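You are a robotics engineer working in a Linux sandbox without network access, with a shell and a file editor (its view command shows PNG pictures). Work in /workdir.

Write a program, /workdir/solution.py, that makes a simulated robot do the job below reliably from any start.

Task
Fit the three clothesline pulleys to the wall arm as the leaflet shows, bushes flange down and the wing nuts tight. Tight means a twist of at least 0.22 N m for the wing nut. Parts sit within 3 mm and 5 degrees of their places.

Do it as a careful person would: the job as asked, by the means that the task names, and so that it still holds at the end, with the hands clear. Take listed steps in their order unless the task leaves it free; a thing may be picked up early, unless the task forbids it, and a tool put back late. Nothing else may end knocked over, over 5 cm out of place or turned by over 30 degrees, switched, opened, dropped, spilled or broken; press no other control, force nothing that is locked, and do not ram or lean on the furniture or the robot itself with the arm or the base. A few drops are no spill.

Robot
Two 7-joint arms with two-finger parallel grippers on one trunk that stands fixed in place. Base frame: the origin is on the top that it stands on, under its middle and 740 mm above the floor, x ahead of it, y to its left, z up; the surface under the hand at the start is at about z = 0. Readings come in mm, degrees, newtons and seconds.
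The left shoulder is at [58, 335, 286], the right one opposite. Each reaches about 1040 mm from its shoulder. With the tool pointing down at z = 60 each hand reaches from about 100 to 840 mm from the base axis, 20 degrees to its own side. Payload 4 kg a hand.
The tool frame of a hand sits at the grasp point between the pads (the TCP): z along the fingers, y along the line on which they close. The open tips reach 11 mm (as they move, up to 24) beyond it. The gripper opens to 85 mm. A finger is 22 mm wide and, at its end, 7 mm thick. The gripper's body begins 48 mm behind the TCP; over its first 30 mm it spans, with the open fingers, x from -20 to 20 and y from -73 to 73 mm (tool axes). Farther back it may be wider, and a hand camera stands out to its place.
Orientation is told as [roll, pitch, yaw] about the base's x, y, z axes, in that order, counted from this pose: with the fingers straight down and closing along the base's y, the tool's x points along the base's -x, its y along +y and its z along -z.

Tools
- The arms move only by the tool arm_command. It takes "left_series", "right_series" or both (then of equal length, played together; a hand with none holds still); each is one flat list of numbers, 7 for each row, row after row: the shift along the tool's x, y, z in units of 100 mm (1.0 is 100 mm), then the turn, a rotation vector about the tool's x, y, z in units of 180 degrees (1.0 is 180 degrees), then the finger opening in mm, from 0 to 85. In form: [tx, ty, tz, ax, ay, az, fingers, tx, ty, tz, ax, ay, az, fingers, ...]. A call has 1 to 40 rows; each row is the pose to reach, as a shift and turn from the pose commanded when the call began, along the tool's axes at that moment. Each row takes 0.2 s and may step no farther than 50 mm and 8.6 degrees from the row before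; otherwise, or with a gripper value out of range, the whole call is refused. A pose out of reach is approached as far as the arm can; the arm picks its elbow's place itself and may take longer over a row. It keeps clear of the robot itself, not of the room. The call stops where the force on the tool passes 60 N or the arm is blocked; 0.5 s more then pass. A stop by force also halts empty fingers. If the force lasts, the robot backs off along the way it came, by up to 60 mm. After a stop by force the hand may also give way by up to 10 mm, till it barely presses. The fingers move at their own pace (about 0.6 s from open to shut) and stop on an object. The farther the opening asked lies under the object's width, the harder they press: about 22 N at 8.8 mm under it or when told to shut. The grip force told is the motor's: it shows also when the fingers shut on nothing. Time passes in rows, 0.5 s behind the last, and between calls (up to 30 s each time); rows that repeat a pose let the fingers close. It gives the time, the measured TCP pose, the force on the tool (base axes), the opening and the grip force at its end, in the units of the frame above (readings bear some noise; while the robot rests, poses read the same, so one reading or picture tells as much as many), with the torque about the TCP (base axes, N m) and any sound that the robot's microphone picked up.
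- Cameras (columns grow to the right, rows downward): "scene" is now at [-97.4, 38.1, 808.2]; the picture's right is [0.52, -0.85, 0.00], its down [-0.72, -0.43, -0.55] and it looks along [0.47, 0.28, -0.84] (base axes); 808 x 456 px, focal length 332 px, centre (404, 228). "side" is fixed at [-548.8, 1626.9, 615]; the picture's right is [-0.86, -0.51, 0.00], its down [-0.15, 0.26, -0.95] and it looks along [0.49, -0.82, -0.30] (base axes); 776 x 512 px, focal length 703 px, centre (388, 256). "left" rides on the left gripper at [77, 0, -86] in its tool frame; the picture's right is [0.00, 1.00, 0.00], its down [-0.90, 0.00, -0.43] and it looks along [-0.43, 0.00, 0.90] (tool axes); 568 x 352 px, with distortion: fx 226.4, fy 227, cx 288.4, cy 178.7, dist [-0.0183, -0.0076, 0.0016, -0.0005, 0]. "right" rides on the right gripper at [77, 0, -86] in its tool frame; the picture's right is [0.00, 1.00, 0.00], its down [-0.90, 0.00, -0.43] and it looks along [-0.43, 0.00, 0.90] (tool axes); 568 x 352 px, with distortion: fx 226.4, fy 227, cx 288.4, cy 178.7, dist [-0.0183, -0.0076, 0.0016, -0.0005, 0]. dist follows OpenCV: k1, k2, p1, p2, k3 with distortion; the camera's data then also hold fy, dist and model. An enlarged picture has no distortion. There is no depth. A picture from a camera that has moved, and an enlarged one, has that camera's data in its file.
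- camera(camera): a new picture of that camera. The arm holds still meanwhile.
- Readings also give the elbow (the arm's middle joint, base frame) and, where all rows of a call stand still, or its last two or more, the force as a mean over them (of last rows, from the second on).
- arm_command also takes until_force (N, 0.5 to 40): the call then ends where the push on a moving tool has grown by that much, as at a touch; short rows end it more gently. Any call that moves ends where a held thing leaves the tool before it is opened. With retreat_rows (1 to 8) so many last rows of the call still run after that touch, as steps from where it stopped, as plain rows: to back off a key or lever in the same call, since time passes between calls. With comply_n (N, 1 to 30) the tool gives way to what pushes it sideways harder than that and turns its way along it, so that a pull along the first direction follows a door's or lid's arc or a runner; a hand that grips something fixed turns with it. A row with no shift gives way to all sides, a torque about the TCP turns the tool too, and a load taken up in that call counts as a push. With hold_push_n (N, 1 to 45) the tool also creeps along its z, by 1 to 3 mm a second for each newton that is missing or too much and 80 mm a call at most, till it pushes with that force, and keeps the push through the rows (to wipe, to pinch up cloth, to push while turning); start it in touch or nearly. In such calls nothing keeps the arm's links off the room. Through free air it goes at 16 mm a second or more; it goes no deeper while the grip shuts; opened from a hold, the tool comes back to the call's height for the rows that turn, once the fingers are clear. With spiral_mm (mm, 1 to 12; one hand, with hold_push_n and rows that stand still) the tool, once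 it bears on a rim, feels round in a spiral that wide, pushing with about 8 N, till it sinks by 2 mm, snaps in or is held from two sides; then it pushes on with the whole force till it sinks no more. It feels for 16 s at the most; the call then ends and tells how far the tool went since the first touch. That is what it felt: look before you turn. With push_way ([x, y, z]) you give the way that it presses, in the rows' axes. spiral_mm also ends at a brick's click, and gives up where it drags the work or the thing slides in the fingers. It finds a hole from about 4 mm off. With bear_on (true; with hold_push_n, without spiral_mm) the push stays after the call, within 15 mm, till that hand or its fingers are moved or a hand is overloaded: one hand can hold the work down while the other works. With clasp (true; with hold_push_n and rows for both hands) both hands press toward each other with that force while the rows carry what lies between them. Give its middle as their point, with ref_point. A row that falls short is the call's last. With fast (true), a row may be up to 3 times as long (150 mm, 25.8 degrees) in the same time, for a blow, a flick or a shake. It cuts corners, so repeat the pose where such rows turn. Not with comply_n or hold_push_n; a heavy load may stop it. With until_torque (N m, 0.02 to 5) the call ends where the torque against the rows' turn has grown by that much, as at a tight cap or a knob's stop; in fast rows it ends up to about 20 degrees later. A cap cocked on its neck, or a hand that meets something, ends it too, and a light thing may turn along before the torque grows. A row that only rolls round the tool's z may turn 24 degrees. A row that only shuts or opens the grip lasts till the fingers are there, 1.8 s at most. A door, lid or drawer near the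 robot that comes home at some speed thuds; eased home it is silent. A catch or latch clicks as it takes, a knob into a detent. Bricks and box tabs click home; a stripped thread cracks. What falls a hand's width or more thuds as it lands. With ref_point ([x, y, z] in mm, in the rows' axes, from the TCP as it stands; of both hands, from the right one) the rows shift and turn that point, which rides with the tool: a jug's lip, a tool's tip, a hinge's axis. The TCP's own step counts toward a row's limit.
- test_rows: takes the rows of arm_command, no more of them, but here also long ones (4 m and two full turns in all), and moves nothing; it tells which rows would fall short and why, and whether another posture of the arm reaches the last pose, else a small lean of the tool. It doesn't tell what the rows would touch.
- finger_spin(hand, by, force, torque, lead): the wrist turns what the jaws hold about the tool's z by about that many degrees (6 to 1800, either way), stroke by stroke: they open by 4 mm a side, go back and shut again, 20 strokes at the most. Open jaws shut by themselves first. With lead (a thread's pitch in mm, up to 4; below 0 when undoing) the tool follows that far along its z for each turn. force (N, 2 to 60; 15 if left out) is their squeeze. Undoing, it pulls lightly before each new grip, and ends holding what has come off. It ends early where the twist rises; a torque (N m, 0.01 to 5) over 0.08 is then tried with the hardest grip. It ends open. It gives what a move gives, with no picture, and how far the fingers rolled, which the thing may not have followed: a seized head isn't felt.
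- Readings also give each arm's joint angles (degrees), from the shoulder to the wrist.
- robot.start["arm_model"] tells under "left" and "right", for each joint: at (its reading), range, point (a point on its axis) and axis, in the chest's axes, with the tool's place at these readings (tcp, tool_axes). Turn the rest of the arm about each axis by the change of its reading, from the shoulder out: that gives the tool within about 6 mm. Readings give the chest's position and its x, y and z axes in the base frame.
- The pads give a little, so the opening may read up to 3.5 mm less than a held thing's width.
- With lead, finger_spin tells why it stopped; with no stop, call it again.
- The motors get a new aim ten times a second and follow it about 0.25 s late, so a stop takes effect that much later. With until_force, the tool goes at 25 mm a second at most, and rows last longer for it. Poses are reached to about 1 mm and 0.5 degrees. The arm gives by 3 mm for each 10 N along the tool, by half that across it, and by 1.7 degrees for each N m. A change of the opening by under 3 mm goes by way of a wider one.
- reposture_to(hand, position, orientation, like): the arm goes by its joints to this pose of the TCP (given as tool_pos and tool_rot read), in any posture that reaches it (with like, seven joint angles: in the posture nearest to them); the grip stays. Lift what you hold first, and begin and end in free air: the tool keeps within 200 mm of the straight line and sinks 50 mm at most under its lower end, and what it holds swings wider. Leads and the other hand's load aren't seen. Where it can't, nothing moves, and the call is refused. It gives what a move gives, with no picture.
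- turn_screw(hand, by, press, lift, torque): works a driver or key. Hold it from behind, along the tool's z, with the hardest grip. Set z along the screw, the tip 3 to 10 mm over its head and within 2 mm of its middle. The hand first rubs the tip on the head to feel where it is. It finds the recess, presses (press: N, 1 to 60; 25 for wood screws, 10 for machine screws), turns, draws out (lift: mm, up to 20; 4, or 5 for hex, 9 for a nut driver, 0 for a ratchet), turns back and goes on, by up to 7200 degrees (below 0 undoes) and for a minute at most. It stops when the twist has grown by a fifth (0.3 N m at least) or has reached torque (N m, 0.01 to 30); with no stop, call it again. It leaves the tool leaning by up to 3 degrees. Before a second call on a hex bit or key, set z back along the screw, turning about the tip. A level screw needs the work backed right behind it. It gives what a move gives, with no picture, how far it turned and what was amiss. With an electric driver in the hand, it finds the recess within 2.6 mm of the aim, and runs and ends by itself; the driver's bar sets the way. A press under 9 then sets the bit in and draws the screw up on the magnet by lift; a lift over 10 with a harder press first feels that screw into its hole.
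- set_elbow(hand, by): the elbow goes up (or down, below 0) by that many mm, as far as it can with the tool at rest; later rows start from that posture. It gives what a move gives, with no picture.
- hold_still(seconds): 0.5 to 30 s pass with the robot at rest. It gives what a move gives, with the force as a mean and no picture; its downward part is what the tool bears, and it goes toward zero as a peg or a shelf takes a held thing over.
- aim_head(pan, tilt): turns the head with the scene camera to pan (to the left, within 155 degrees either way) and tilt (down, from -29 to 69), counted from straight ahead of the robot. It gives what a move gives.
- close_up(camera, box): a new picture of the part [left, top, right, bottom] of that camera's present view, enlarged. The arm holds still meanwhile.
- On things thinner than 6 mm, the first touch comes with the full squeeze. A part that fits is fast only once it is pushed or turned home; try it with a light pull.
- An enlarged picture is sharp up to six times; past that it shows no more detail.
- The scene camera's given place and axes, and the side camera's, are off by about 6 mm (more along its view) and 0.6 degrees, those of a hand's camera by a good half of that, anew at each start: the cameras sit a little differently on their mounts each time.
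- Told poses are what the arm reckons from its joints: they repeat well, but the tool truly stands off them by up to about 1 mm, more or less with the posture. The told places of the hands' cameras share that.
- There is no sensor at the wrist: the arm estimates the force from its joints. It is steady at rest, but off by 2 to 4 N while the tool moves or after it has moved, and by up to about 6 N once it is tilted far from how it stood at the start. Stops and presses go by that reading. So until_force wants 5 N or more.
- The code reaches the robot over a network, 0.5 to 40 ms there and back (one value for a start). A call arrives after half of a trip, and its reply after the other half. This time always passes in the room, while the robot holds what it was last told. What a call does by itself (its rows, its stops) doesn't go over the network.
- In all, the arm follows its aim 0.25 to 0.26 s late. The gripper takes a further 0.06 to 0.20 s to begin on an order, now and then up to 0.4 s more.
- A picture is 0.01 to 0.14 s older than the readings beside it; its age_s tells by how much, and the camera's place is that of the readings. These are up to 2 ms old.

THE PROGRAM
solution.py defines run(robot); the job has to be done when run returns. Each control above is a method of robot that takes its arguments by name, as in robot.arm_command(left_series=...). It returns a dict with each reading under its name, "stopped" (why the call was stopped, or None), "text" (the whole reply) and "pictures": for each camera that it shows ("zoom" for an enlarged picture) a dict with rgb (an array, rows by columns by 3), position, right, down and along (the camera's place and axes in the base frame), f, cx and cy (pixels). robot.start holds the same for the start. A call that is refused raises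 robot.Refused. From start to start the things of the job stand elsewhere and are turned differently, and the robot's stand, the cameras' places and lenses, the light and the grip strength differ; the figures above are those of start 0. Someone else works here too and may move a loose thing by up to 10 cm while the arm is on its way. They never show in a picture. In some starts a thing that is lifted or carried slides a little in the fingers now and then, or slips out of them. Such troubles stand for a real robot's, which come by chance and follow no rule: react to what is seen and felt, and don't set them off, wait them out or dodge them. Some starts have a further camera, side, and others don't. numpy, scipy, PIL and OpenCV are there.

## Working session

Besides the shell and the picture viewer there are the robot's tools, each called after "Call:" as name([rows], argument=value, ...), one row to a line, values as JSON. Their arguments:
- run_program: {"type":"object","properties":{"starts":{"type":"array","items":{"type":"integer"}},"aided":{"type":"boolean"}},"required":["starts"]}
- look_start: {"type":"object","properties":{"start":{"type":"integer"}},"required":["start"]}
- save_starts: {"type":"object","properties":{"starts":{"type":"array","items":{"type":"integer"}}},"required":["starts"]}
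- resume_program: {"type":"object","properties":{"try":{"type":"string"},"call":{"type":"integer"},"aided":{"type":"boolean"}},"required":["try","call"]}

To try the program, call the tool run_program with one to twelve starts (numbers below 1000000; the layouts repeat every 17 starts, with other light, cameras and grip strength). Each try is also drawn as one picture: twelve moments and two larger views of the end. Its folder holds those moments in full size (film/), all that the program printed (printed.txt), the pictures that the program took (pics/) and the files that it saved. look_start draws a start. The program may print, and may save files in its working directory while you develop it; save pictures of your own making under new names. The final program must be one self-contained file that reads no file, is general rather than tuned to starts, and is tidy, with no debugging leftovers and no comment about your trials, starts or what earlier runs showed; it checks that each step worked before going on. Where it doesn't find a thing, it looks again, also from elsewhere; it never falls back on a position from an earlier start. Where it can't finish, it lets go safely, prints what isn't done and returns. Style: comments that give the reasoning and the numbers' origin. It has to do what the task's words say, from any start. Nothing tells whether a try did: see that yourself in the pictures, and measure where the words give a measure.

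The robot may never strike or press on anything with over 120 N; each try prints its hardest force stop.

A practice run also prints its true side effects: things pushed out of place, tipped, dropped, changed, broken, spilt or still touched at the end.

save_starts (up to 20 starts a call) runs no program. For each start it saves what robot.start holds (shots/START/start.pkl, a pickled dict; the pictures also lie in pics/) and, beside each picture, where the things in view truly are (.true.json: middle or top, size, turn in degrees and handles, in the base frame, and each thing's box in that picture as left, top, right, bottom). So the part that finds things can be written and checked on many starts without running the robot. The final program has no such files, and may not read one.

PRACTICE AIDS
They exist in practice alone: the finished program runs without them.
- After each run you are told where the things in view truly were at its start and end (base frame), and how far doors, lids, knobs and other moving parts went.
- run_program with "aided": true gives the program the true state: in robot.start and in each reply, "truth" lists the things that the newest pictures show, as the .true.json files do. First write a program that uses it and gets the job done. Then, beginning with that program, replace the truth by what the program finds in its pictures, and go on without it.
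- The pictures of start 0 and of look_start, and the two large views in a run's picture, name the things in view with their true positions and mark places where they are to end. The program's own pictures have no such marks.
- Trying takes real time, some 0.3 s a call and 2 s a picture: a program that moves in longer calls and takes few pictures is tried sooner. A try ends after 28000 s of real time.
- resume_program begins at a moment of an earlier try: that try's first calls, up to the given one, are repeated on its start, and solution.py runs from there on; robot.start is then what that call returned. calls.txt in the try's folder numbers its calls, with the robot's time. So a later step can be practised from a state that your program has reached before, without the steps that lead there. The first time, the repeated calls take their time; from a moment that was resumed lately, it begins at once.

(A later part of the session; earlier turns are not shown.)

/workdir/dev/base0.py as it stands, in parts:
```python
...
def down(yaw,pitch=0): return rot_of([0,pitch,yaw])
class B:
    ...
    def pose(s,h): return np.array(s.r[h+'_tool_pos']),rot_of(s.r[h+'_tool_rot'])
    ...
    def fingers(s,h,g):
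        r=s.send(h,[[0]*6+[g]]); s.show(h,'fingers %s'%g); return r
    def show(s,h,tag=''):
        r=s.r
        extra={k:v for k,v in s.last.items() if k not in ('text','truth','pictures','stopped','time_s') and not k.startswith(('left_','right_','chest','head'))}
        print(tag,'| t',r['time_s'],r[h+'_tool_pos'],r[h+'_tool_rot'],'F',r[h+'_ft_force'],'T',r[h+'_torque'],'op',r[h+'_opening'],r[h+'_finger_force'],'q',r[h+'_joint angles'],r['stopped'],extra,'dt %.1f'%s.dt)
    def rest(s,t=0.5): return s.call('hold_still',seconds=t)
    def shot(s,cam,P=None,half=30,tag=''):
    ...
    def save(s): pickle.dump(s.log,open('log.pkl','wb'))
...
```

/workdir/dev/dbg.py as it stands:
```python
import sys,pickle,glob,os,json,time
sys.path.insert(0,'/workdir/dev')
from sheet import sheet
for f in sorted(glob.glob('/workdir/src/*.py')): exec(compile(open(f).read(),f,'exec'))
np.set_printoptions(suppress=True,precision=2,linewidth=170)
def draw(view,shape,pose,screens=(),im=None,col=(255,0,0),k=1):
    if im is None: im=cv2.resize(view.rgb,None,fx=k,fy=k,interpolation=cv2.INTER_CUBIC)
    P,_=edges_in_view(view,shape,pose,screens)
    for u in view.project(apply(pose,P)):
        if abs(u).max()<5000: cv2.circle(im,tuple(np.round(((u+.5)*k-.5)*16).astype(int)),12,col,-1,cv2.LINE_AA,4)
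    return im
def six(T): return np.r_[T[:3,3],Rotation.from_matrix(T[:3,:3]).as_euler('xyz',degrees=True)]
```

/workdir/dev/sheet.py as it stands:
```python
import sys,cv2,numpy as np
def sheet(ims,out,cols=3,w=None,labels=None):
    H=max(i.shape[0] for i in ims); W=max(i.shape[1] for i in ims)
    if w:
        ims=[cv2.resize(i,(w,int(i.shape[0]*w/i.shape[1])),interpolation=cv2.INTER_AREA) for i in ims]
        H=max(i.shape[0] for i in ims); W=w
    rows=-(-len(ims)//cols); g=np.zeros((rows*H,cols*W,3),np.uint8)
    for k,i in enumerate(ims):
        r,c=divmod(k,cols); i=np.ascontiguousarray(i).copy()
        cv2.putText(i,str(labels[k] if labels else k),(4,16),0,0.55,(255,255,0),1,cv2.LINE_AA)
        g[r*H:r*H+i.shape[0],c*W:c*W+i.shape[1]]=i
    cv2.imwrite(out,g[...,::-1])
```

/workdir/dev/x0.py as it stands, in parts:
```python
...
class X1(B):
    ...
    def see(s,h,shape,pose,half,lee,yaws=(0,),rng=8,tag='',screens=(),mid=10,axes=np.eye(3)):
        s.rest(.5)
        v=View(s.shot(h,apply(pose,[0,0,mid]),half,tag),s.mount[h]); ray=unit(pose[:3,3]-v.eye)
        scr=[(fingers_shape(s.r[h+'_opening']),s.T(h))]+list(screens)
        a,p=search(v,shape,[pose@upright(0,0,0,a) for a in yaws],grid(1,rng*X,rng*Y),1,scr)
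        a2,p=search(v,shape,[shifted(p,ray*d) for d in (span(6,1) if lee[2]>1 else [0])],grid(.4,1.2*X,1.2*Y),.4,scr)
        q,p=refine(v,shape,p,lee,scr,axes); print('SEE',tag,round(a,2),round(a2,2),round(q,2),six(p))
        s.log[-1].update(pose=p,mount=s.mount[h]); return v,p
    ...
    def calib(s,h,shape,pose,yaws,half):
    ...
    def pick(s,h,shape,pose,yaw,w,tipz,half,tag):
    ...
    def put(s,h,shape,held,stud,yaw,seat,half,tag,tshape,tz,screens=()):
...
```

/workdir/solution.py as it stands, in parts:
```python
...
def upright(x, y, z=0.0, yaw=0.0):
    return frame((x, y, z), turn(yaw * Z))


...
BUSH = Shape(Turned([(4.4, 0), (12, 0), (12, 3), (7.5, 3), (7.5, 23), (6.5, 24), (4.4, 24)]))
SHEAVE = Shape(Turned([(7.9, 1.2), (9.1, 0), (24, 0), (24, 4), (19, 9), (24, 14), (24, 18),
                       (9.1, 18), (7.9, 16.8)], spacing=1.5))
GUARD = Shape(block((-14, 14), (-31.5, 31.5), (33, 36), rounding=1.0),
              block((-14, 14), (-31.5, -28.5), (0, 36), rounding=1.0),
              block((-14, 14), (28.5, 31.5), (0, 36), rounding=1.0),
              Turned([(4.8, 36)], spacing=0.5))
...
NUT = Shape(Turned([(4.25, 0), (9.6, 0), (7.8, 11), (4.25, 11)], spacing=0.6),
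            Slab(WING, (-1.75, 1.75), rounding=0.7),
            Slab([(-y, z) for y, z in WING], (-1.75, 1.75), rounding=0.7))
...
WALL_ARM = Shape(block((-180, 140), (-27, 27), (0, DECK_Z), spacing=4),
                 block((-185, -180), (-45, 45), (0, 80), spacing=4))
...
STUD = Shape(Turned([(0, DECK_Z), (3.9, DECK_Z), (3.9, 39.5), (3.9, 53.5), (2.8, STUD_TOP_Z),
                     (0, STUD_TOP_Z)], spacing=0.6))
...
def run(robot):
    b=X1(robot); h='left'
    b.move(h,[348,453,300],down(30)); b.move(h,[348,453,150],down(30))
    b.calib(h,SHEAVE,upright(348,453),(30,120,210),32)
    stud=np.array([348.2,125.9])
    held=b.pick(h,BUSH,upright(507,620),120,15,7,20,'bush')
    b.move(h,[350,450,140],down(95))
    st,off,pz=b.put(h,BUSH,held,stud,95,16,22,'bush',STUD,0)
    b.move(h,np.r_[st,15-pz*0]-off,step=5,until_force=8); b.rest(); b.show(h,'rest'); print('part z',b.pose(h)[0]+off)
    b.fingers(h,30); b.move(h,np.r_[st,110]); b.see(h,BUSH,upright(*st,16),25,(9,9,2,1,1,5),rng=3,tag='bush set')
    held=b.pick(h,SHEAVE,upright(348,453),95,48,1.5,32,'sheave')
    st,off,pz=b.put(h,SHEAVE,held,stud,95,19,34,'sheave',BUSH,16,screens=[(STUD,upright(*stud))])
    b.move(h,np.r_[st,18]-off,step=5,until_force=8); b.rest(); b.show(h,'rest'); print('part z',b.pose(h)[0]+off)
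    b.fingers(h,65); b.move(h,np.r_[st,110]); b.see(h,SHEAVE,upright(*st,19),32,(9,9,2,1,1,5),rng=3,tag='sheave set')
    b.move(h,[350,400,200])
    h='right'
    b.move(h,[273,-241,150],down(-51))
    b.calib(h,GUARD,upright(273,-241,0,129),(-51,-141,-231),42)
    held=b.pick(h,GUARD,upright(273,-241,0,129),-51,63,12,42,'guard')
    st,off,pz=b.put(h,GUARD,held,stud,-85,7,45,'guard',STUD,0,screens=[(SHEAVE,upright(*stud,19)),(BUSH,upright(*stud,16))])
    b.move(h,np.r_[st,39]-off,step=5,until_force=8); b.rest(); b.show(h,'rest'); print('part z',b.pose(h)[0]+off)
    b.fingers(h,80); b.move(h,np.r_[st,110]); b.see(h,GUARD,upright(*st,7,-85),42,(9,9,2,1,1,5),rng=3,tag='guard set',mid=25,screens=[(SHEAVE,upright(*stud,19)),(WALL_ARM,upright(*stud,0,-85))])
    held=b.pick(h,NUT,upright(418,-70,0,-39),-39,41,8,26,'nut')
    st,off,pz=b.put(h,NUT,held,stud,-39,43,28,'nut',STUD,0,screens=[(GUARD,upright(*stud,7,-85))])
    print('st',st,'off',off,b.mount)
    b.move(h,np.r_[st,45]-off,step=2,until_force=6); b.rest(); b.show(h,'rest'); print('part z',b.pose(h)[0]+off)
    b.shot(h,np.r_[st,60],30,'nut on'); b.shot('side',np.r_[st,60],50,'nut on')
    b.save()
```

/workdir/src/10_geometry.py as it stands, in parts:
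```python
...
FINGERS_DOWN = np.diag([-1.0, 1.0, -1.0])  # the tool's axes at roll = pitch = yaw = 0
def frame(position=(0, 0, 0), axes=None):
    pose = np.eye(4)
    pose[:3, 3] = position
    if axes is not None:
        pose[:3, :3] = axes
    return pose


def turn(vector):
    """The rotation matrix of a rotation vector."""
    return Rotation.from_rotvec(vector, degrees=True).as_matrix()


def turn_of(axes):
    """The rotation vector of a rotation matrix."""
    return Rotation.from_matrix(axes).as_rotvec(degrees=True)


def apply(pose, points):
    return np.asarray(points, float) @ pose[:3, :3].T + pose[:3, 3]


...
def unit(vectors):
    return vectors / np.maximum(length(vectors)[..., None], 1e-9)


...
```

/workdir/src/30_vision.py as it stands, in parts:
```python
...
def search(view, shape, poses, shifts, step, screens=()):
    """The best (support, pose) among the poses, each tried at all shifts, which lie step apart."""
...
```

```bash
cd /workdir; cat > dev/pl.sh <<'EOF'
#!/bin/bash
sed -E 's/\{"(left|right) joints allow[^}]*\}//; s/ None / /; s/ dt [0-9.]+//; s/ T \[[^]]*\]//' "$1" | cut -c1-${2:-230}
EOF
chmod +x dev/pl.sh; dev/pl.sh runs/004_start0/printed.txt | sed -E 's/ q \[[^]]*\]//' | head -75
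```

```text
move [348 453 300] | t 1.9 [347.5, 453.2, 299.9] [-0.2, -0.1, 30.0] F [-0.7, 0.0, -0.5] op 85.1 0.0 
move [348 453 150] | t 3.3 [348.2, 452.6, 149.9] [0.0, 0.1, 29.9] F [-1.9, -0.7, 0.9] op 85.1 0.0 
move [348. 453.  65.] | t 4.5 [347.7, 453.4, 64.5] [0.0, 0.0, 29.9] F [-1.4, 0.3, 0.4] op 85.1 0.1 
SEE cal 0.74 0.9 0.89 [ 3.4592e+02  4.5145e+02  4.2600e+00 -1.0000e-02 -1.1000e-01  0.0000e+00]
move [348. 453.  65.] | t 8.6 [348.6, 453.1, 64.3] [0.2, -0.2, 120.4] F [-0.3, 0.0, -0.7] op 85.1 0.1 
SEE cal 0.79 0.88 0.87 [ 3.4807e+02  4.5093e+02  4.3600e+00  1.3000e-01 -9.0000e-02 -1.0000e-02]
move [348. 453.  65.] | t 12.7 [348.4, 453.2, 65.2] [0.0, -0.1, -150.3] F [-1.3, -0.7, 1.1] op 85.1 0.0 
SEE cal 0.79 0.87 0.87 [ 3.4879e+02  4.5342e+02  4.3500e+00  9.0000e-02  6.0000e-02 -0.0000e+00]
CAL [ 7.0000e-02 -3.2000e-01  4.6400e+00  0.0000e+00  0.0000e+00  0.0000e+00
  3.4727e+02  4.5242e+02] [ 0.09 -0.06 -0.06 -0.15 -0.04  0.05  0.06  0.1   0.03]
move [348.3 453.2 140. ] | t 14.8 [347.6, 452.9, 140.9] [0.0, 0.4, -150.2] F [-0.9, 1.6, -0.5] op 85.1 0.0 
move [507. 620. 140.] | t 17.7 [507.1, 620.5, 137.4] [0.5, 0.0, 119.9] F [-0.7, -0.1, 0.6] op 34.8 0.0 
move [507. 620.  66.] | t 18.7 [507.4, 619.8, 67.3] [0.4, -0.1, 120.0] F [-0.7, 0.3, 0.4] op 34.8 0.1 
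SEE bush 0.8 0.84 0.86 [ 5.0623e+02  6.1981e+02  2.8000e-01  1.3000e-01 -1.0000e-01 -2.0000e-02]
move [506.2 619.8  31. ] | t 20.9 [506.4, 619.4, 31.0] [0.0, -0.1, 120.0] F [-0.9, 0.2, 0.3] op 34.8 0.0 
move [506.2 619.8  31. ] | t 22.6 [506.4, 619.5, 31.1] [-0.1, -0.1, 120.0] F [-1.0, 0.5, 0.0] op 34.8 0.0 
fingers 0 | t 24.7 [506.4, 620.4, 31.2] [-0.2, 0.4, 120.0] F [0.2, 0.7, 1.3] op 14.1 22.3 
held [   0.21    0.55   30.92 -179.62   -0.27  -59.98]
move [506.2 619.8 140. ] | t 26.0 [506.5, 620.0, 140.0] [-0.1, 0.4, 120.0] F [-2.1, 0.8, 0.9] op 14.1 21.7 
move [350 450 140] | t 27.9 [349.4, 449.7, 139.7] [0.1, -0.2, 95.1] F [0.6, 1.1, 0.1] op 14.1 22.3 
move [344.3 170.7 140. ] | t 30.5 [344.5, 171.6, 140.1] [-0.1, 0.1, 94.9] F [-1.3, 2.0, -0.3] op 14.1 22.1 
move [344.3 170.7 100.9] | t 31.2 [344.3, 170.0, 101.3] [0.0, 0.1, 94.9] F [-1.4, 0.5, -0.2] op 14.1 22.0 
SEE bushtarget 0.69 0.64 0.78 [ 3.4839e+02  1.2636e+02 -1.0000e-01  2.0000e-01  7.0000e-02 -3.0400e+00]
move [348.4 126.4 100.9] | t 33.2 [349.1, 126.5, 100.9] [0.1, 0.0, 94.9] F [-1.0, 0.9, 0.3] op 14.1 21.4 
SEE bushheld 0.74 0.77 0.79 [ 3.4761e+02  1.2566e+02  7.0450e+01  4.3000e-01  2.4000e-01 -2.5140e+01]
held [   0.86    1.47   30.85 -179.48   -0.29  -59.96]
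move [349.8 127.3  89.9] | t 35.1 [349.5, 127.5, 89.8] [0.2, -0.1, 95.3] F [0.4, 1.5, -0.3] op 14.1 21.2 
move [349.8 127.3  89.9] | t 37.6 [349.3, 126.2, 89.3] [0.2, -0.1, 94.9] F [0.6, 1.6, -0.4] op 14.1 21.8 
move [349.8 127.3  89.9] | t 39.3 [350.1, 126.6, 89.6] [-0.2, -0.3, 94.9] F [0.5, 1.0, 0.2] op 14.1 21.8 
move [349.8 127.3  89.9] | t 41.0 [349.7, 127.9, 90.5] [0.0, 0.4, 94.9] F [-0.3, 0.7, 0.3] op 14.1 21.5 
move [349.8 127.3  45.9] | t 43.4 [349.6, 127.7, 47.0] [-0.1, 0.4, 94.8] F [-1.3, -0.2, 3.0] op 14.1 22.0 
rest | t 44.4 [349.6, 127.7, 47.0] [0.0, 0.4, 94.8] F [-1.3, -0.4, 3.2] op 14.1 22.1 {}
part z [348.2074442  126.71496195  16.14985993]
fingers 30 | t 45.7 [349.4, 127.7, 47.0] [0.0, 0.4, 94.8] F [-0.8, -0.9, -0.6] op 30.4 0.1 
move [348.4 126.4 110. ] | t 46.6 [347.9, 125.9, 108.7] [-0.2, 0.4, 94.8] F [-1.7, 0.5, 0.2] op 30.4 0.0 
SEE bush set 0.65 0.68 0.73 [ 3.4858e+02  1.2625e+02  1.5540e+01  1.0000e-02 -8.0000e-02  0.0000e+00]
move [348.  125.6 140. ] | t 48.5 [348.5, 125.3, 140.7] [-0.2, 0.4, 94.9] F [-0.1, 1.2, -0.7] op 30.4 0.0 
move [348. 453. 140.] | t 51.0 [347.2, 453.7, 140.0] [0.1, 0.0, 94.9] F [-0.9, 1.0, 0.0] op 68.4 0.0 
move [348.  453.   57.5] | t 52.1 [348.0, 452.1, 57.5] [0.2, 0.0, 94.9] F [-0.6, 0.3, 0.8] op 68.4 0.0 
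SEE sheave 0.85 0.87 0.86 [ 3.4710e+02  4.5227e+02  2.0000e-02  7.0000e-02 -8.0000e-02 -0.0000e+00]
move [347.1 452.3  22.5] | t 54.3 [347.0, 452.3, 22.1] [0.3, 0.0, 95.4] F [-1.2, 0.6, -0.6] op 68.0 0.0 
move [347.1 452.3  22.5] | t 56.0 [347.3, 452.4, 22.6] [0.2, -0.1, 94.9] F [-0.9, 0.5, 0.0] op 68.4 0.1 
fingers 0 | t 58.7 [347.3, 452.4, 22.6] [0.2, -0.1, 94.9] F [-0.8, 0.8, 0.4] op 46.4 21.9 
held [ 1.5000e-01  1.3000e-01  2.2580e+01  1.7999e+02  2.9000e-01 -8.5100e+01]
move [347.1 452.3 140. ] | t 59.8 [347.0, 452.9, 139.3] [0.1, -0.1, 94.9] F [0.0, -0.7, -0.1] op 46.4 21.6 
move [344.3 170.7 140. ] | t 61.9 [342.8, 170.4, 140.7] [0.0, 0.1, 95.0] F [-0.8, 1.1, 0.0] op 46.4 21.7 
move [344.3 170.7  92.6] | t 63.0 [344.6, 170.8, 92.5] [0.0, 0.2, 94.9] F [0.2, -0.1, 0.4] op 46.4 21.8 
SEE sheavetarget 0.77 0.81 0.82 [ 3.4859e+02  1.2668e+02  1.6000e+01  1.0000e-02 -1.0000e-01 -1.4900e+00]
move [348.6 126.7  92.6] | t 65.0 [349.0, 126.9, 91.9] [-0.3, -0.3, 95.0] F [-0.6, 0.0, -1.1] op 46.4 21.8 
SEE sheaveheld 0.62 0.7 0.71 [ 3.4766e+02  1.2720e+02  6.9760e+01  3.9000e-01 -6.1000e-01  1.0000e-01]
held [ 6.0000e-02  1.4600e+00  2.2330e+01 -1.7984e+02  3.3000e-01 -8.5000e+01]
move [350.  126.9  66.3] | t 67.1 [350.1, 126.3, 66.6] [0.2, 0.0, 95.0] F [0.3, 0.7, -1.0] op 46.4 21.7 
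move [350.  126.9  66.3] | t 68.8 [349.6, 127.4, 65.6] [0.2, 0.0, 95.0] F [-0.2, 0.2, 0.5] op 46.4 22.0 
move [350.  126.9  66.3] | t 70.5 [350.3, 126.3, 66.8] [0.1, 0.1, 95.0] F [-0.2, 0.0, -0.4] op 46.4 21.9 
move [350.  126.9  66.3] | t 72.3 [349.6, 127.5, 66.5] [0.1, 0.0, 95.0] F [0.0, -0.3, -0.1] op 46.4 21.5 
move [350.  126.9  40.3] | t 74.0 [350.8, 126.7, 41.3] [-0.3, -0.1, 95.0] F [-1.9, -0.1, 4.5] op 46.4 21.8 
rest | t 75.0 [350.8, 126.7, 41.3] [-0.3, -0.1, 95.0] F [-1.7, 0.0, 4.5] op 46.4 22.2 {}
part z [349.34924336 126.5121025   18.96996377]
fingers 65 | t 76.1 [350.5, 126.6, 40.0] [-0.3, -0.1, 95.0] F [-2.2, -0.1, 0.6] op 65.5 0.0 
move [348.6 126.7 110. ] | t 77.0 [348.7, 126.4, 110.0] [-0.4, -0.1, 95.0] F [0.5, -0.3, -1.3] op 65.5 0.0 
SEE sheave set 0.71 0.74 0.74 [ 3.4946e+02  1.2663e+02  1.9090e+01  2.0000e-02 -1.2000e-01  0.0000e+00]
move [350 400 200] | t 81.1 [352.0, 399.4, 199.4] [-0.1, -0.1, 94.9] F [-0.4, 0.7, -0.9] op 65.5 0.1 
move [ 273 -241  150] | t 83.0 [272.3, -241.1, 150.0] [-0.1, -0.1, -51.0] F [0.9, -0.5, -0.6] op 85.1 0.1 
move [ 273. -241.   65.] | t 84.1 [273.4, -240.0, 64.3] [0.1, 0.3, -51.0] F [0.4, -0.8, 0.1] op 85.1 0.1 
SEE cal 0.7 0.62 0.69 [ 2.6931e+02 -2.4139e+02  1.7800e+00 -6.0000e-02 -1.2900e+00  1.2843e+02]
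move [ 273. -241.   65.] | t 88.2 [273.1, -241.1, 65.4] [0.1, -0.1, -141.2] F [-0.5, -0.7, -0.5] op 85.1 0.1 
SEE cal 0.61 0.48 0.49 [ 272.57 -238.68    1.02    1.36    0.32  128.8 ]
move [ 273. -241.   65.] | t 92.3 [272.9, -240.9, 65.1] [0.1, -0.4, 128.7] F [0.2, -0.1, 0.3] op 85.1 0.0 
SEE cal 0.73 0.64 0.7 [ 276.59 -241.94    1.07    1.4     1.95  129.07]
CAL [ 2.5900e+00  1.4800e+00  2.1500e+00 -0.0000e+00  1.0000e-02  0.0000e+00
  2.7278e+02 -2.4182e+02] [-0.01  0.32  0.48 -0.32 -0.33 -0.27  0.33  0.   -0.21]
move [ 272.9 -241.   140. ] | t 94.5 [273.1, -240.5, 139.8] [-0.1, -0.4, 128.8] F [0.4, -0.1, -1.1] op 85.1 0.1 
move [ 273. -241.  140.] | t 99.7 [272.8, -241.8, 139.3] [0.0, -0.3, -51.1] F [0.8, -0.4, -0.7] op 85.1 0.0 
move [ 273. -241.   65.] | t 100.7 [272.8, -240.6, 76.6] [-0.3, -0.3, -51.0] F [0.8, -0.3, 0.0] op 85.1 0.0 {'right hand out of reach, approached as far as the arm can': 'row 2 (ro
SEE guard 0.73 0.6 0.66 [ 2.7292e+02 -2.4133e+02  2.7000e-01 -1.1000e-01 -6.9000e-01  1.2845e+02]
```

```bash
cd /workdir; cat > dev/ik1.py <<'EOF'
exec(open('/workdir/dev/dbg.py').read())
import re
st=pickle.load(open('shots/0/start.pkl','rb'))
def fk(h,q):
    m=st['arm_model'][h]; T=frame((0,0,285.8)); pts=[];ax=[]
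    for a,p,w,qq in zip(m['at'],m['point'],m['axis'],q):
        w=unit(np.array(w)); p=np.array(p); pts.append(apply(T,p)); ax.append(T[:3,:3]@w); R=turn(w*(qq-a)); T=T@frame(p-R@p,R)
    T=T@frame(m['tcp'],Rotation.from_matrix(np.array(m['tool_axes']).T).as_matrix()); return T,np.array(pts),np.array(ax)
def jac(h,q):
    T,p,a=fk(h,q); return T,np.vstack([np.cross(a,T[:3,3]-p).T/1000,a.T])
def rot_of(rpy): return Rotation.from_euler('xyz',rpy,degrees=True).as_matrix()@FINGERS_DOWN
D=[]
for f in('003','004'):
    prev={}
    for l in open(f'runs/{f}_start0/printed.txt'):
        m=re.search(r't ([\d.]+) (\[.*?\]) (\[.*?\]) F.* q (\[.*?\])',l)
        if not m or not l.startswith('move'): continue
        h='left' if 'left' in l else 'right'; q=np.array(eval(m[4])); T=frame(eval(m[2]),rot_of(eval(m[3])))
        if h in prev and 'out of reach' not in l: D.append((h,prev[h],q,float(m[1])))
        prev[h]=q
def sim(h,q0,q1,n=30):
    T0=fk(h,q0)[0];T1=fk(h,q1)[0]; q=q0.copy(); w=turn_of(T0[:3,:3].T@T1[:3,:3])
    for i in list(range(1,n+1))+[n,n]:
        G=frame(T0[:3,3]+(T1[:3,3]-T0[:3,3])*i/n,T0[:3,:3]@turn(w*i/n)); T,J=jac(h,q)
        e=np.r_[(G[:3,3]-T[:3,3])/1000,np.radians(turn_of(G[:3,:3]@T[:3,:3].T))]
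        q=q+np.degrees(np.linalg.pinv(J)@e)
    return q
if __name__=='__main__':
  for h,q0,q1,t in D:
    if abs(q1-q0).max()<3: continue
    q=sim(h,q0,q1); print(h[0],t,q0.round(0),q1.round(0),'err',(q1-q).round(1))
EOF
python3 dev/ik1.py; dev/pl.sh runs/004_start0/printed.txt 400 | grep -m2 "out of reach"
```

```text
l 3.1 [-72.  27. -86. 100.  27.  79. 161.] [-76.  36. -75. 122.  43.  56. 156.] err [-0.1  0.3 -0.4 -0.   0.3  0.3 -0.4]
l 5.4 [-76.  36. -75. 122.  43.  56. 156.] [-63.  44. -58. 129.  61.  42. 141.] err [ 0.1 -0.2  0.3  0.  -0.2 -0.2  0.2]
l 9.8 [-63.  44. -58. 129.  61.  42. 141.] [ -64.   98. -114.  129.   81.  114.  176.] err [  4.   46.  -44.7   0.1  13.4  60.8 -18.8]
l 15.0 [ -64.   98. -114.  129.   81.  114.  176.] [-70.  80. -96. 129.  78.  89.  61.] err [ -2.3  -9.2   8.4  -0.1  -1.7 -12.3   3. ]
l 18.6 [-70.  80. -96. 129.  78.  89.  61.] [ -70.   75. -112.  122.   65.   99.  123.] err [-1.4 -2.7  2.5 -0.  -0.6 -3.6  1.9]
l 20.1 [ -70.   75. -112.  122.   65.   99.  123.] [ -69.   76. -100.   87.   76.  100.  159.] err [-1.3 -4.5  6.2 -0.  -4.6 -6.   1.6]
l 21.3 [ -69.   76. -100.   87.   76.  100.  159.] [-67.  84. -94.  85.  84.  94. 161.] err [ 0.  0. -0.  0.  0.  0. -0.]
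l 28.1 [ -67.   89. -101.   86.   90.  101.  175.] [-67.  85. -95.  85.  86.  96. 101.] err [-0.6 -3.3  4.7 -0.  -3.7 -4.4  0.4]
l 31.8 [-67.  85. -95.  85.  86.  96. 101.] [ -66.   77. -101.   80.   79.  102.  164.] err [-0.5 -1.9  2.8 -0.  -2.3 -2.5  0.6]
l 34.7 [ -66.   77. -101.   80.   79.  102.  164.] [-70.  68. -89.  88.  68.  90.  72.] err [-0.2 -3.1  4.2 -0.  -3.2 -3.8  1.6]
l 43.2 [ -64.   88. -118.   88.   88.  117.  175.] [ -51.   55. -107.  121.   52.   85.  106.] err [ -7.2 -13.3  10.9  -0.1  -4.8 -15.6  12.4]
l 44.3 [ -51.   55. -107.  121.   52.   85.  106.] [-33.  53. -95. 124.  56.  74.  92.] err [-0.1 -0.5  0.4 -0.  -0.2 -0.5  0.4]
l 45.0 [-33.  53. -95. 124.  56.  74.  92.] [-31.  57. -90. 127.  62.  71.  88.] err [ 0.   0.5 -0.5  0.   0.3  0.6 -0.4]
l 49.1 [-31.  57. -90. 127.  62.  71.  88.] [ -28.   70. -102.  127.   67.   87.  160.] err [-0.  -0.1  0.1 -0.  -0.  -0.1  0. ]
l 53.1 [ -28.   70. -102.  127.   67.   87.  160.] [-33.  52. -94. 125.  56.  73.  93.] err [-0. -0.  0. -0. -0. -0.  0.]
l 54.3 [-33.  52. -94. 125.  56.  73.  93.] [-14.  52. -86. 114.  56.  73.  86.] err [ 0. -0.  0.  0. -0. -0.  0.]
l 55.0 [-14.  52. -86. 114.  56.  73.  86.] [-12.  55. -82. 118.  60.  68.  83.] err [ 0.  -0.3  0.3  0.  -0.2 -0.3  0.2]
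l 59.0 [-12.  55. -82. 118.  60.  68.  83.] [-12.  67. -95. 118.  68.  83. 155.] err [-0.  -0.1  0.1 -0.  -0.  -0.1  0.1]
l 63.3 [-12.  67. -95. 118.  68.  83. 155.] [-14.  51. -85. 115.  55.  71.  86.] err [-0.   0.1 -0.1 -0.   0.1  0.1 -0.1]
l 64.4 [-14.  51. -85. 115.  55.  71.  86.] [  4.  54. -79. 101.  55.  75.  84.] err [-0.  0. -0. -0.  0.  0. -0.]
l 65.1 [  4.  54. -79. 101.  55.  75.  84.] [  4.  57. -77. 104.  59.  71.  81.] err [-0.1  0.3 -0.3 -0.   0.3  0.3 -0.2]
l 69.2 [  4.  57. -77. 104.  59.  71.  81.] [  3.  67. -89. 104.  68.  83. 154.] err [-0.  -0.1  0.1 -0.  -0.1 -0.1  0. ]
l 73.3 [  3.  67. -89. 104.  68.  83. 154.] [  4.  53. -78. 102.  55.  74.  84.] err [ 0.1 -0.4  0.6  0.  -0.4 -0.5  0.4]
l 75.5 [  4.  53. -78. 102.  55.  74.  84.] [ -52.   52. -104.  120.   50.   82.  110.] err [ 0.1  0.2 -0.2  0.   0.1  0.2 -0.2]
r 78.7 [  6.  37. -46. 100.  31.  57. 116.] [ 16.  42. -30. 105.  30.  41.  78.] err [-0.1  0.1 -0.2 -0.   0.2  0.1 -0.2]
r 81.8 [ 16.  42. -30. 105.  30.  41.  78.] [ 10.  45. -40. 105.  40.  44. 108.] err [-0.1  0.1 -0.2 -0.   0.2  0.1 -0.1]
r 85.3 [ 10.  45. -40. 105.  40.  44. 108.] [  4.  51. -52. 105.  51.  52. 151.] err [-0.1  0.1 -0.1 -0.   0.1  0.1 -0.1]
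r 88.7 [  4.  51. -52. 105.  51.  52. 151.] [  6.  37. -47. 100.  32.  57. 115.] err [-0.  0. -0. -0.  0.  0. -0.]
r 90.0 [  6.  37. -47. 100.  32.  57. 115.] [  3.  25. -53. 120.  27.  48. 108.] err [-0.1  0.1 -0.1 -0.   0.1  0.  -0.1]
r 92.1 [  3.  25. -53. 120.  27.  48. 108.] [ 29.  27. -40. 137.  40.  27.  77.] err [-0.2  0.1 -0.3 -0.   0.2  0.1 -0.3]
r 96.1 [ 29.  27. -40. 137.  40.  27.  77.] [ 22.  32. -51. 137.  50.  32. 110.] err [ 0.5 -0.4  0.9  0.  -0.7 -0.5  0.8]
r 99.4 [ 22.  32. -51. 137.  50.  32. 110.] [ 15.  38. -63. 138.  59.  40. 145.] err [-0.2  0.2 -0.3 -0.   0.2  0.3 -0.3]
r 103.8 [ 15.  38. -63. 138.  59.  40. 145.] [ 12.  16. -58. 131.  21.  42.  95.] err [-0.5  0.2 -0.7 -0.   0.4  0.1 -0.5]
l 3.3 [-93.  18. -87. 105.  18.  75. 152.] [-72.  29. -66. 122.  35.  50. 135.] err [-0.1  0.1 -0.1 -0.   0.1  0.1 -0.1]
l 4.5 [-72.  29. -66. 122.  35.  50. 135.] [-59.  37. -50. 129.  51.  36. 121.] err [ 0.1 -0.1  0.2  0.  -0.1 -0.1  0.1]
l 8.6 [-59.  37. -50. 129.  51.  36. 121.] [-42.  29. -25. 129.  28.  27.  54.] err [ 0.3 -0.1  0.4  0.  -0.4 -0.1  0.4]
l 12.7 [-42.  29. -25. 129.  28.  27.  54.] [-23.  26.  -0. 130.   0.  24.  -7.] err [ 0.3 -0.   0.4  0.  -0.4 -0.   0.4]
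l 14.8 [-23.  26.  -0. 130.   0.  24.  -7.] [-23.  15.  -0. 125.   0.  39.  -6.] err [ 0.1 -0.   0.1  0.  -0.1  0.   0.1]
l 17.7 [-23.  15.  -0. 125.   0.  39.  -6.] [-45.  42. -22.  81.  16.  61.  81.] err [-0.8  0.3 -1.5 -0.   1.1  0.2 -0.9]
l 18.7 [-45.  42. -22.  81.  16.  61.  81.] [-44.  47. -20.  85.  18.  51.  79.] err [ 0.  -0.   0.1  0.  -0.1 -0.   0.1]
l 20.9 [-44.  47. -20.  85.  18.  51.  79.] [-44.  50. -18.  87.  20.  46.  78.] err [-0.  0. -0. -0.  0.  0. -0.]
l 26.0 [-44.  50. -18.  87.  20.  46.  78.] [-46.  41. -22.  82.  16.  60.  81.] err [ 0.  -0.   0.1  0.  -0.  -0.   0. ]
l 27.9 [-46.  41. -22.  82.  16.  60.  81.] [-49.  19. -33. 124.  16.  41.  90.] err [ 0.3 -0.1  0.3  0.  -0.2 -0.   0.2]
l 30.5 [-49.  19. -33. 124.  16.  41.  90.] [  0.  21. -36. 122.  18.  42.  37.] err [ 0.5 -0.1  0.6  0.  -0.4 -0.1  0.4]
l 31.2 [  0.  21. -36. 122.  18.  42.  37.] [  5.  26. -32. 125.  23.  35.  32.] err [ 0. -0.  0.  0. -0. -0.  0.]
l 33.2 [  5.  26. -32. 125.  23.  35.  32.] [ 12.  28. -31. 120.  24.  38.  26.] err [ 0.  -0.   0.1  0.  -0.1 -0.   0.1]
l 43.4 [ 12.  29. -30. 121.  25.  35.  26.] [ 17.  35. -24. 123.  30.  28.  21.] err [ 0. -0.  0.  0. -0. -0.  0.]
l 46.6 [ 17.  35. -24. 123.  30.  28.  21.] [ 11.  27. -32. 120.  23.  38.  27.] err [-0.  0. -0. -0.  0.  0. -0.]
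l 48.5 [ 11.  27. -32. 120.  23.  38.  27.] [  8.  24. -35. 117.  19.  44.  30.] err [-0.  0. -0. -0.  0.  0. -0.]
l 51.0 [  8.  24. -35. 117.  19.  44.  30.] [-48.  18. -31. 124.  14.  41.  93.] err [ 0.8 -0.2  1.1  0.  -0.6 -0.1  0.6]
l 52.1 [-48.  18. -31. 124.  14.  41.  93.] [-39.  30. -21. 130.  26.  25.  82.] err [-0.1  0.  -0.2 -0.   0.2  0.  -0.2]
l 54.3 [-39.  30. -21. 130.  26.  25.  82.] [-34.  35. -15. 131.  30.  17.  78.] err [-0.1  0.  -0.1 -0.   0.2  0.  -0.2]
l 59.8 [-34.  35. -15. 131.  30.  17.  78.] [-49.  19. -32. 124.  15.  41.  92.] err [-0.5  0.1 -0.7 -0.   0.4  0.1 -0.4]
l 61.9 [-49.  19. -32. 124.  15.  41.  92.] [  1.  21. -36. 122.  18.  42.  37.] err [ 0.5 -0.1  0.6  0.  -0.4 -0.1  0.4]
l 63.0 [  1.  21. -36. 122.  18.  42.  37.] [  6.  27. -30. 125.  24.  33.  31.] err [ 0. -0.  0.  0. -0. -0.  0.]
l 65.0 [  6.  27. -30. 125.  24.  33.  31.] [ 13.  30. -30. 120.  26.  36.  24.] err [-1.   0.3 -1.4 -0.   1.2  0.3 -1.2]
l 67.1 [ 13.  30. -30. 120.  26.  36.  24.] [ 14.  33. -28. 122.  28.  32.  22.] err [ 0. -0.  0.  0. -0. -0.  0.]
l 74.0 [ 14.  33. -28. 122.  28.  32.  22.] [ 18.  36. -24. 123.  32.  27.  19.] err [ 0.  -0.   0.1  0.  -0.1 -0.   0.1]
l 77.0 [ 18.  36. -24. 123.  32.  27.  19.] [ 11.  27. -32. 120.  23.  39.  26.] err [ 0. -0.  0.  0. -0. -0.  0.]
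l 81.1 [ 11.  27. -32. 120.  23.  39.  26.] [-44.  10. -34. 120.   7.  52.  91.] err [ 0.6 -0.1  0.7  0.  -0.2 -0.   0.2]
r 84.1 [-19.   8. -46. 136.  10.  39.  95.] [  1.  24. -27. 143.  35.  18.  70.] err [-0.4  0.1 -0.5 -0.   0.6  0.1 -0.7]
r 88.2 [  1.  24. -27. 143.  35.  18.  70.] [ 20.  21.  -3. 144.   5.  15.  12.] err [-0.3  0.  -0.4 -0.   0.6  0.  -0.7]
r 92.3 [ 20.  21.  -3. 144.   5.  15.  12.] [ 38.  21.  20. 145. -26.  17. -45.] err [-0.2 -0.  -0.2 -0.   0.3 -0.  -0.3]
r 94.5 [ 38.  21.  20. 145. -26.  17. -45.] [ 53.   6.  34. 139.  -7.  36. -64.] err [ 1.3  0.1  1.4  0.  -0.3  0.   0.4]
r 99.7 [ 53.   6.  34. 139.  -7.  36. -64.] [  86.   53.  113.  140.  -50.   75. -175.] err [  4.5  42.8  45.2   0.1 -34.3  37.4  57.6]
r 110.8 [  65.   97.  130.  145.  -59.  117. -146.] [  72.   78.  132.  139.  -49.  106. -153.] err [ 5.5 -6.5 -6.7  0.1 -2.6 -8.9 -7.4]
move [ 273. -241.   65.] | t 100.7 [272.8, -240.6, 76.6] [-0.3, -0.3, -51.0] F [0.8, -0.3, 0.0] op 85.1 0.0 q [78.4, 63.1, 103.5, 145.0, -63.4, 75.1, -164.6] {'right hand out of reach, approached as far as the arm can': 'row 2 (row 2: joint 4 at its end (1 is at the shoulder); short by 11.0 mm and 0.0 degrees)', "right joints allow a turn about the tool's z of": [30.0, -360.0]}
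move [ 272.9 -241.3   30. ] | t 102.5 [272.9, -239.8, 75.2] [-0.2, -0.2, -50.9] F [0.9, -0.5, 0.4] op 85.1 0.0 q [78.2, 63.9, 103.7, 145.1, -63.8, 75.9, -164.1] {'right hand out of reach, approached as far as the arm can': 'row 1 (row 1: joint 4 at its end (1 is at the shoulder); short by 10.0 mm and 0.0 degrees)', "right joints allow a turn about the tool's z of": [30.0, -360.0]}
```

```bash
cd /workdir; grep -n " 81.1 s" runs/004_start0/calls.txt; cat > dev/x1.py <<'EOF'
np.set_printoptions(suppress=True,precision=2,linewidth=200)
class X2(X1):
    def __init__(s,robot):
        super().__init__(robot); s.cmd={h:s.T(h) for h in('left','right')}
    def rows(s,h,p,R,grip,step=40,ang=8):
        p0,Ra=s.cmd[h][:3,3],s.cmd[h][:3,:3]
        d=Ra.T@(np.array(p,float)-p0); w=Rot.from_matrix(Ra.T@R).as_rotvec(degrees=True)
        n=max(1,int(np.ceil(max(np.linalg.norm(d)/step,np.linalg.norm(w)/ang))))
        return [list(d*i/n/100)+list(w*i/n/180)+[grip] for i in range(1,n+1)]
    def send(s,h,rows,**k):
        r=super().send(h,rows,**k); l=np.array(rows[-1],float)
        s.cmd[h]=s.cmd[h]@frame(l[:3]*100,turn(l[3:6]*180))
        if r['stopped'] or any('out of reach' in k for k in r) or 'hold_push_n' in k: s.cmd[h]=s.T(h)
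        return r
    def move(s,h,p,R=None,**k): return super().move(h,p,s.cmd[h][:3,:3] if R is None else R,**k)
    def err(s,h): T=s.T(h); return np.r_[T[:3,3]-s.cmd[h][:3,3],turn_of(T[:3,:3]@s.cmd[h][:3,:3].T)]
    def go(s,h,p,R=None,tol=.3,**k): s.move(h,p,R,**k); s.rest(.5); print('ERR',s.err(h))
EOF
cat > dev/e3.py <<'EOF'
def run(robot):
    b=X2(robot); h='right'; stud=np.array([348.2,125.9]); show=b.show; b.show=lambda *a:None
    P=np.array([418,-70,100.]); R=down(-39)
    def t(tag,p,**k): b.move(h,p,R,**k); e=b.err(h); b.rest(.5); print(tag,e,b.err(h))
    t('first',P)
    for i in range(2): t('zero',P)
    for i in range(3): t('up',P+20*Z); t('down',P)
    for i in range(1,5): t('x+.3',P+.3*i*X)
    for i in range(3,-1,-1): t('x-.3',P+.3*i*X)
    for i in range(1,4): t('z-1',P-i*Z)
    for i in range(1,4): t('z-5 slow',P-(3+5*i)*Z,step=1)
    for i in range(1,4): t('z-5 force',P-(18+5*i)*Z,step=2.5,until_force=8)
    b.show=show
    b.calib(h,NUT,upright(418,-70,0,-39),(-39,-129,-219),26)
    b.move(h,[400,-70,140],down(-100))
    held=b.pick(h,GUARD,upright(187,-103,0,0),0,63,12,42,'guard')
    st,off,pz=b.put(h,GUARD,held,stud,-85,7,45,'guard',STUD,0,screens=[(SHEAVE,upright(*stud,19)),(BUSH,upright(*stud,16))])
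    b.move(h,np.r_[st,39]-off,step=5,until_force=8); b.rest(); b.show(h,'rest'); print('part z',b.pose(h)[0]+off)
    b.fingers(h,80); b.move(h,np.r_[st,110]); b.see(h,GUARD,upright(*st,7,-85),42,(9,9,2,1,1,5),rng=3,tag='guard set',mid=25,screens=[(SHEAVE,upright(*stud,19)),(WALL_ARM,upright(*stud,0,-85))])
    held=b.pick(h,NUT,upright(418,-70,0,-39),-39,41,8,26,'nut')
    st,off,pz=b.put(h,NUT,held,stud,-20,43,28,'nut',STUD,0,screens=[(GUARD,upright(*stud,7,-85))])
    print('st',st,'off',off,b.mount)
    b.move(h,np.r_[st,45]-off,step=2,until_force=6); b.rest(); b.show(h,'rest'); print('part z',b.pose(h)[0]+off)
    b.shot(h,np.r_[st,60],30,'nut on'); b.shot('side',np.r_[st,60],50,'nut on')
    b.save()
EOF
cat src/[123]0*.py dev/base0.py dev/x0.py dev/x1.py dev/e3.py > solution.py
```

```text
75:75 81.1 s arm_command
```

Call:
resume_program(try="004_start0", call=75, aided=true)

```text
start 0: the program ran to its end; ended at 190 s after 109 calls; force stops 0; side effects: polea nut2 is still touched; picture: runs/005_start0/film.png
truly, at the start (base frame, mm): wall arm middle [347.0, 150.0, 40.0], turned -85.0 degrees; flanged bush middle [230.0, 282.0, 12.0], turned 63.0 degrees; pulley sheave middle [348.0, 453.0, 9.0], turned -9.0 degrees; line guard middle [187.0, -103.0, 18.0], turned 0.0 degrees; flanged bush middle [142.0, 301.0, 12.0], turned 128.0 degrees; pulley sheave middle [193.0, 619.0, 9.0], turned 165.0 degrees; line guard middle [596.0, -91.0, 18.0], turned -62.0 degrees; flanged bush middle [507.0, 620.0, 12.0], turned 145.0 degrees; pulley sheave middle [386.0, 561.0, 9.0], turned -45.0 degrees; line guard middle [273.0, -241.0, 18.0], turned 129.0 degrees; wing nut middle [195.0, -216.0, 11.0], turned 161.0 degrees; wing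 nut middle [457.0, -3.0, 11.0], turned 179.0 degrees; wing nut middle [418.0, -70.0, 11.0], turned -129.0 degrees; leaflet middle [616.0, 226.0, 133.0], turned -91.0 degrees
truly, at the end (base frame, mm): wall arm middle [347.0, 150.0, 40.0], turned -85.0 degrees; flanged bush middle [230.0, 282.0, 12.0], turned 63.0 degrees; pulley sheave middle [350.0, 128.0, 28.0], turned -10.0 degrees; line guard middle [350.0, 130.0, 42.0], turned -85.0 degrees; flanged bush middle [142.0, 301.0, 12.0], turned 128.0 degrees; pulley sheave middle [193.0, 619.0, 9.0], turned 165.0 degrees; line guard middle [596.0, -91.0, 18.0], turned -62.0 degrees; flanged bush middle [349.0, 128.0, 28.0], turned 118.0 degrees; pulley sheave middle [386.0, 561.0, 9.0], turned -45.0 degrees; line guard middle [273.0, -241.0, 18.0], turned 129.0 degrees; wing nut middle [195.0, -216.0, 11.0], turned 161.0 degrees; wing nut middle [457.0, -3.0, 11.0], turned 179.0 degrees; wing nut middle [349.0, 127.0, 71.0], turned -110.0 degrees; leaflet middle [616.0, 226.0, 133.0], turned -91.0 degrees
.17] op 40.5 21.5 q [14.2, 33.1, -32.4, 101.1, 21.7, 52.2, 83.7] None {"right joints allow a turn about the tool's z of": [340.0, -130.0]} dt 2.0
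move [390.5 110.5 140. ] | t 180.8 [390.7, 109.1, 140.0] [-0.1, 0.2, -20.4] F [1.1, 0.0, -1.5] T [-0.11, 0.22, -0.02] op 40.5 22.0 q [34.3, 46.1, -35.1, 77.3, 27.1, 65.0, 87.1] None {"right joints allow a turn about the tool's z of": [320.0, -110.0]} dt 4.5
move [390.5 110.5  99.8] | t 181.7 [390.2, 109.8, 100.4] [-0.1, 0.1, -20.4] F [0.3, -0.3, 0.2] T [-0.02, 0.01, 0.12] op 40.5 21.7 q [34.9, 49.0, -33.7, 79.8, 28.8, 60.0, 85.6] None {"right joints allow a turn about the tool's z of": [320.0, -110.0]} dt 1.9
SEE nuttarget 0.3 0.36 0.36 [348.62 127.98   0.12   0.1   -0.02  -0.  ]
move [348.6 128.   99.8] | t 184.5 [348.9, 127.6, 99.8] [-0.1, 0.2, -20.4] F [1.2, -2.0, -0.1] T [0.26, 0.19, -0.11] op 40.5 21.6 q [39.2, 48.0, -33.6, 81.9, 28.6, 58.8, 80.6] None {"right joints allow a turn about the tool's z of": [320.0, -110.0]} dt 3.1
SEE nutheld 0.72 0.74 0.74 [349.36 127.37  70.05  -0.6   -0.6  -20.08]
held [ -0.49   0.05  29.75 179.5    0.8  179.68]
move [348.1 128.1  88.7] | t 186.4 [347.9, 128.2, 89.0] [0.0, 0.2, -20.4] F [0.3, 0.2, -0.4] T [0.11, 0.16, 0.05] op 40.5 21.0 q [39.5, 48.8, -33.2, 82.6, 29.1, 57.4, 80.1] None {"right joints allow a turn about the tool's z of": [320.0, -110.0]} dt 1.8
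ERR [-0.04 -0.3   0.25 -0.02  0.22 -0.4 ]
st [348.62 127.98] off [  0.48  -0.12 -29.75] {'left': array([[1., 0., 0., 0.],
       [0., 1., 0., 0.],
       [0., 0., 1., 0.],
       [0., 0., 0., 1.]]), 'right': array([[ 1.  ,  0.  ,  0.  ,  2.71],
       [-0.  ,  1.  ,  0.  ,  1.6 ],
       [-0.  , -0.  ,  1.  ,  4.23],
       [ 0.  ,  0.  ,  0.  ,  1.  ]])}
move [348.1 128.1  74.7] | t 188.5 [348.0, 127.8, 89.0] [-0.1, 0.2, -20.4] F [0.3, -1.5, 0.9] T [0.17, 0.13, 0.03] op 40.5 21.5 q [39.5, 48.8, -33.2, 82.5, 29.1, 57.4, 80.1] stopped in row 3 (right hand): the force on the tool changed by as much as was asked; the commanded pose now lies on the row's line, as far along as the tool got {"right joints allow a turn about the tool's z of": [320.0, -110.0], 'stopped in row 3 (right hand)': "the force on the tool changed by as much as was asked; the commanded pose now lies on the row's line, as far along as the tool got"} dt 2.4
rest | t 189.5 [348.1, 127.9, 89.0] [-0.1, 0.2, -20.4] F [0.9, -1.5, 0.8] T [0.21, 0.19, 0.03] op 40.5 21.7 q [39.5, 48.8, -33.2, 82.5, 29.1, 57.4, 80.1] None {} dt 2.0
part z [348.58 127.78  59.25]
```

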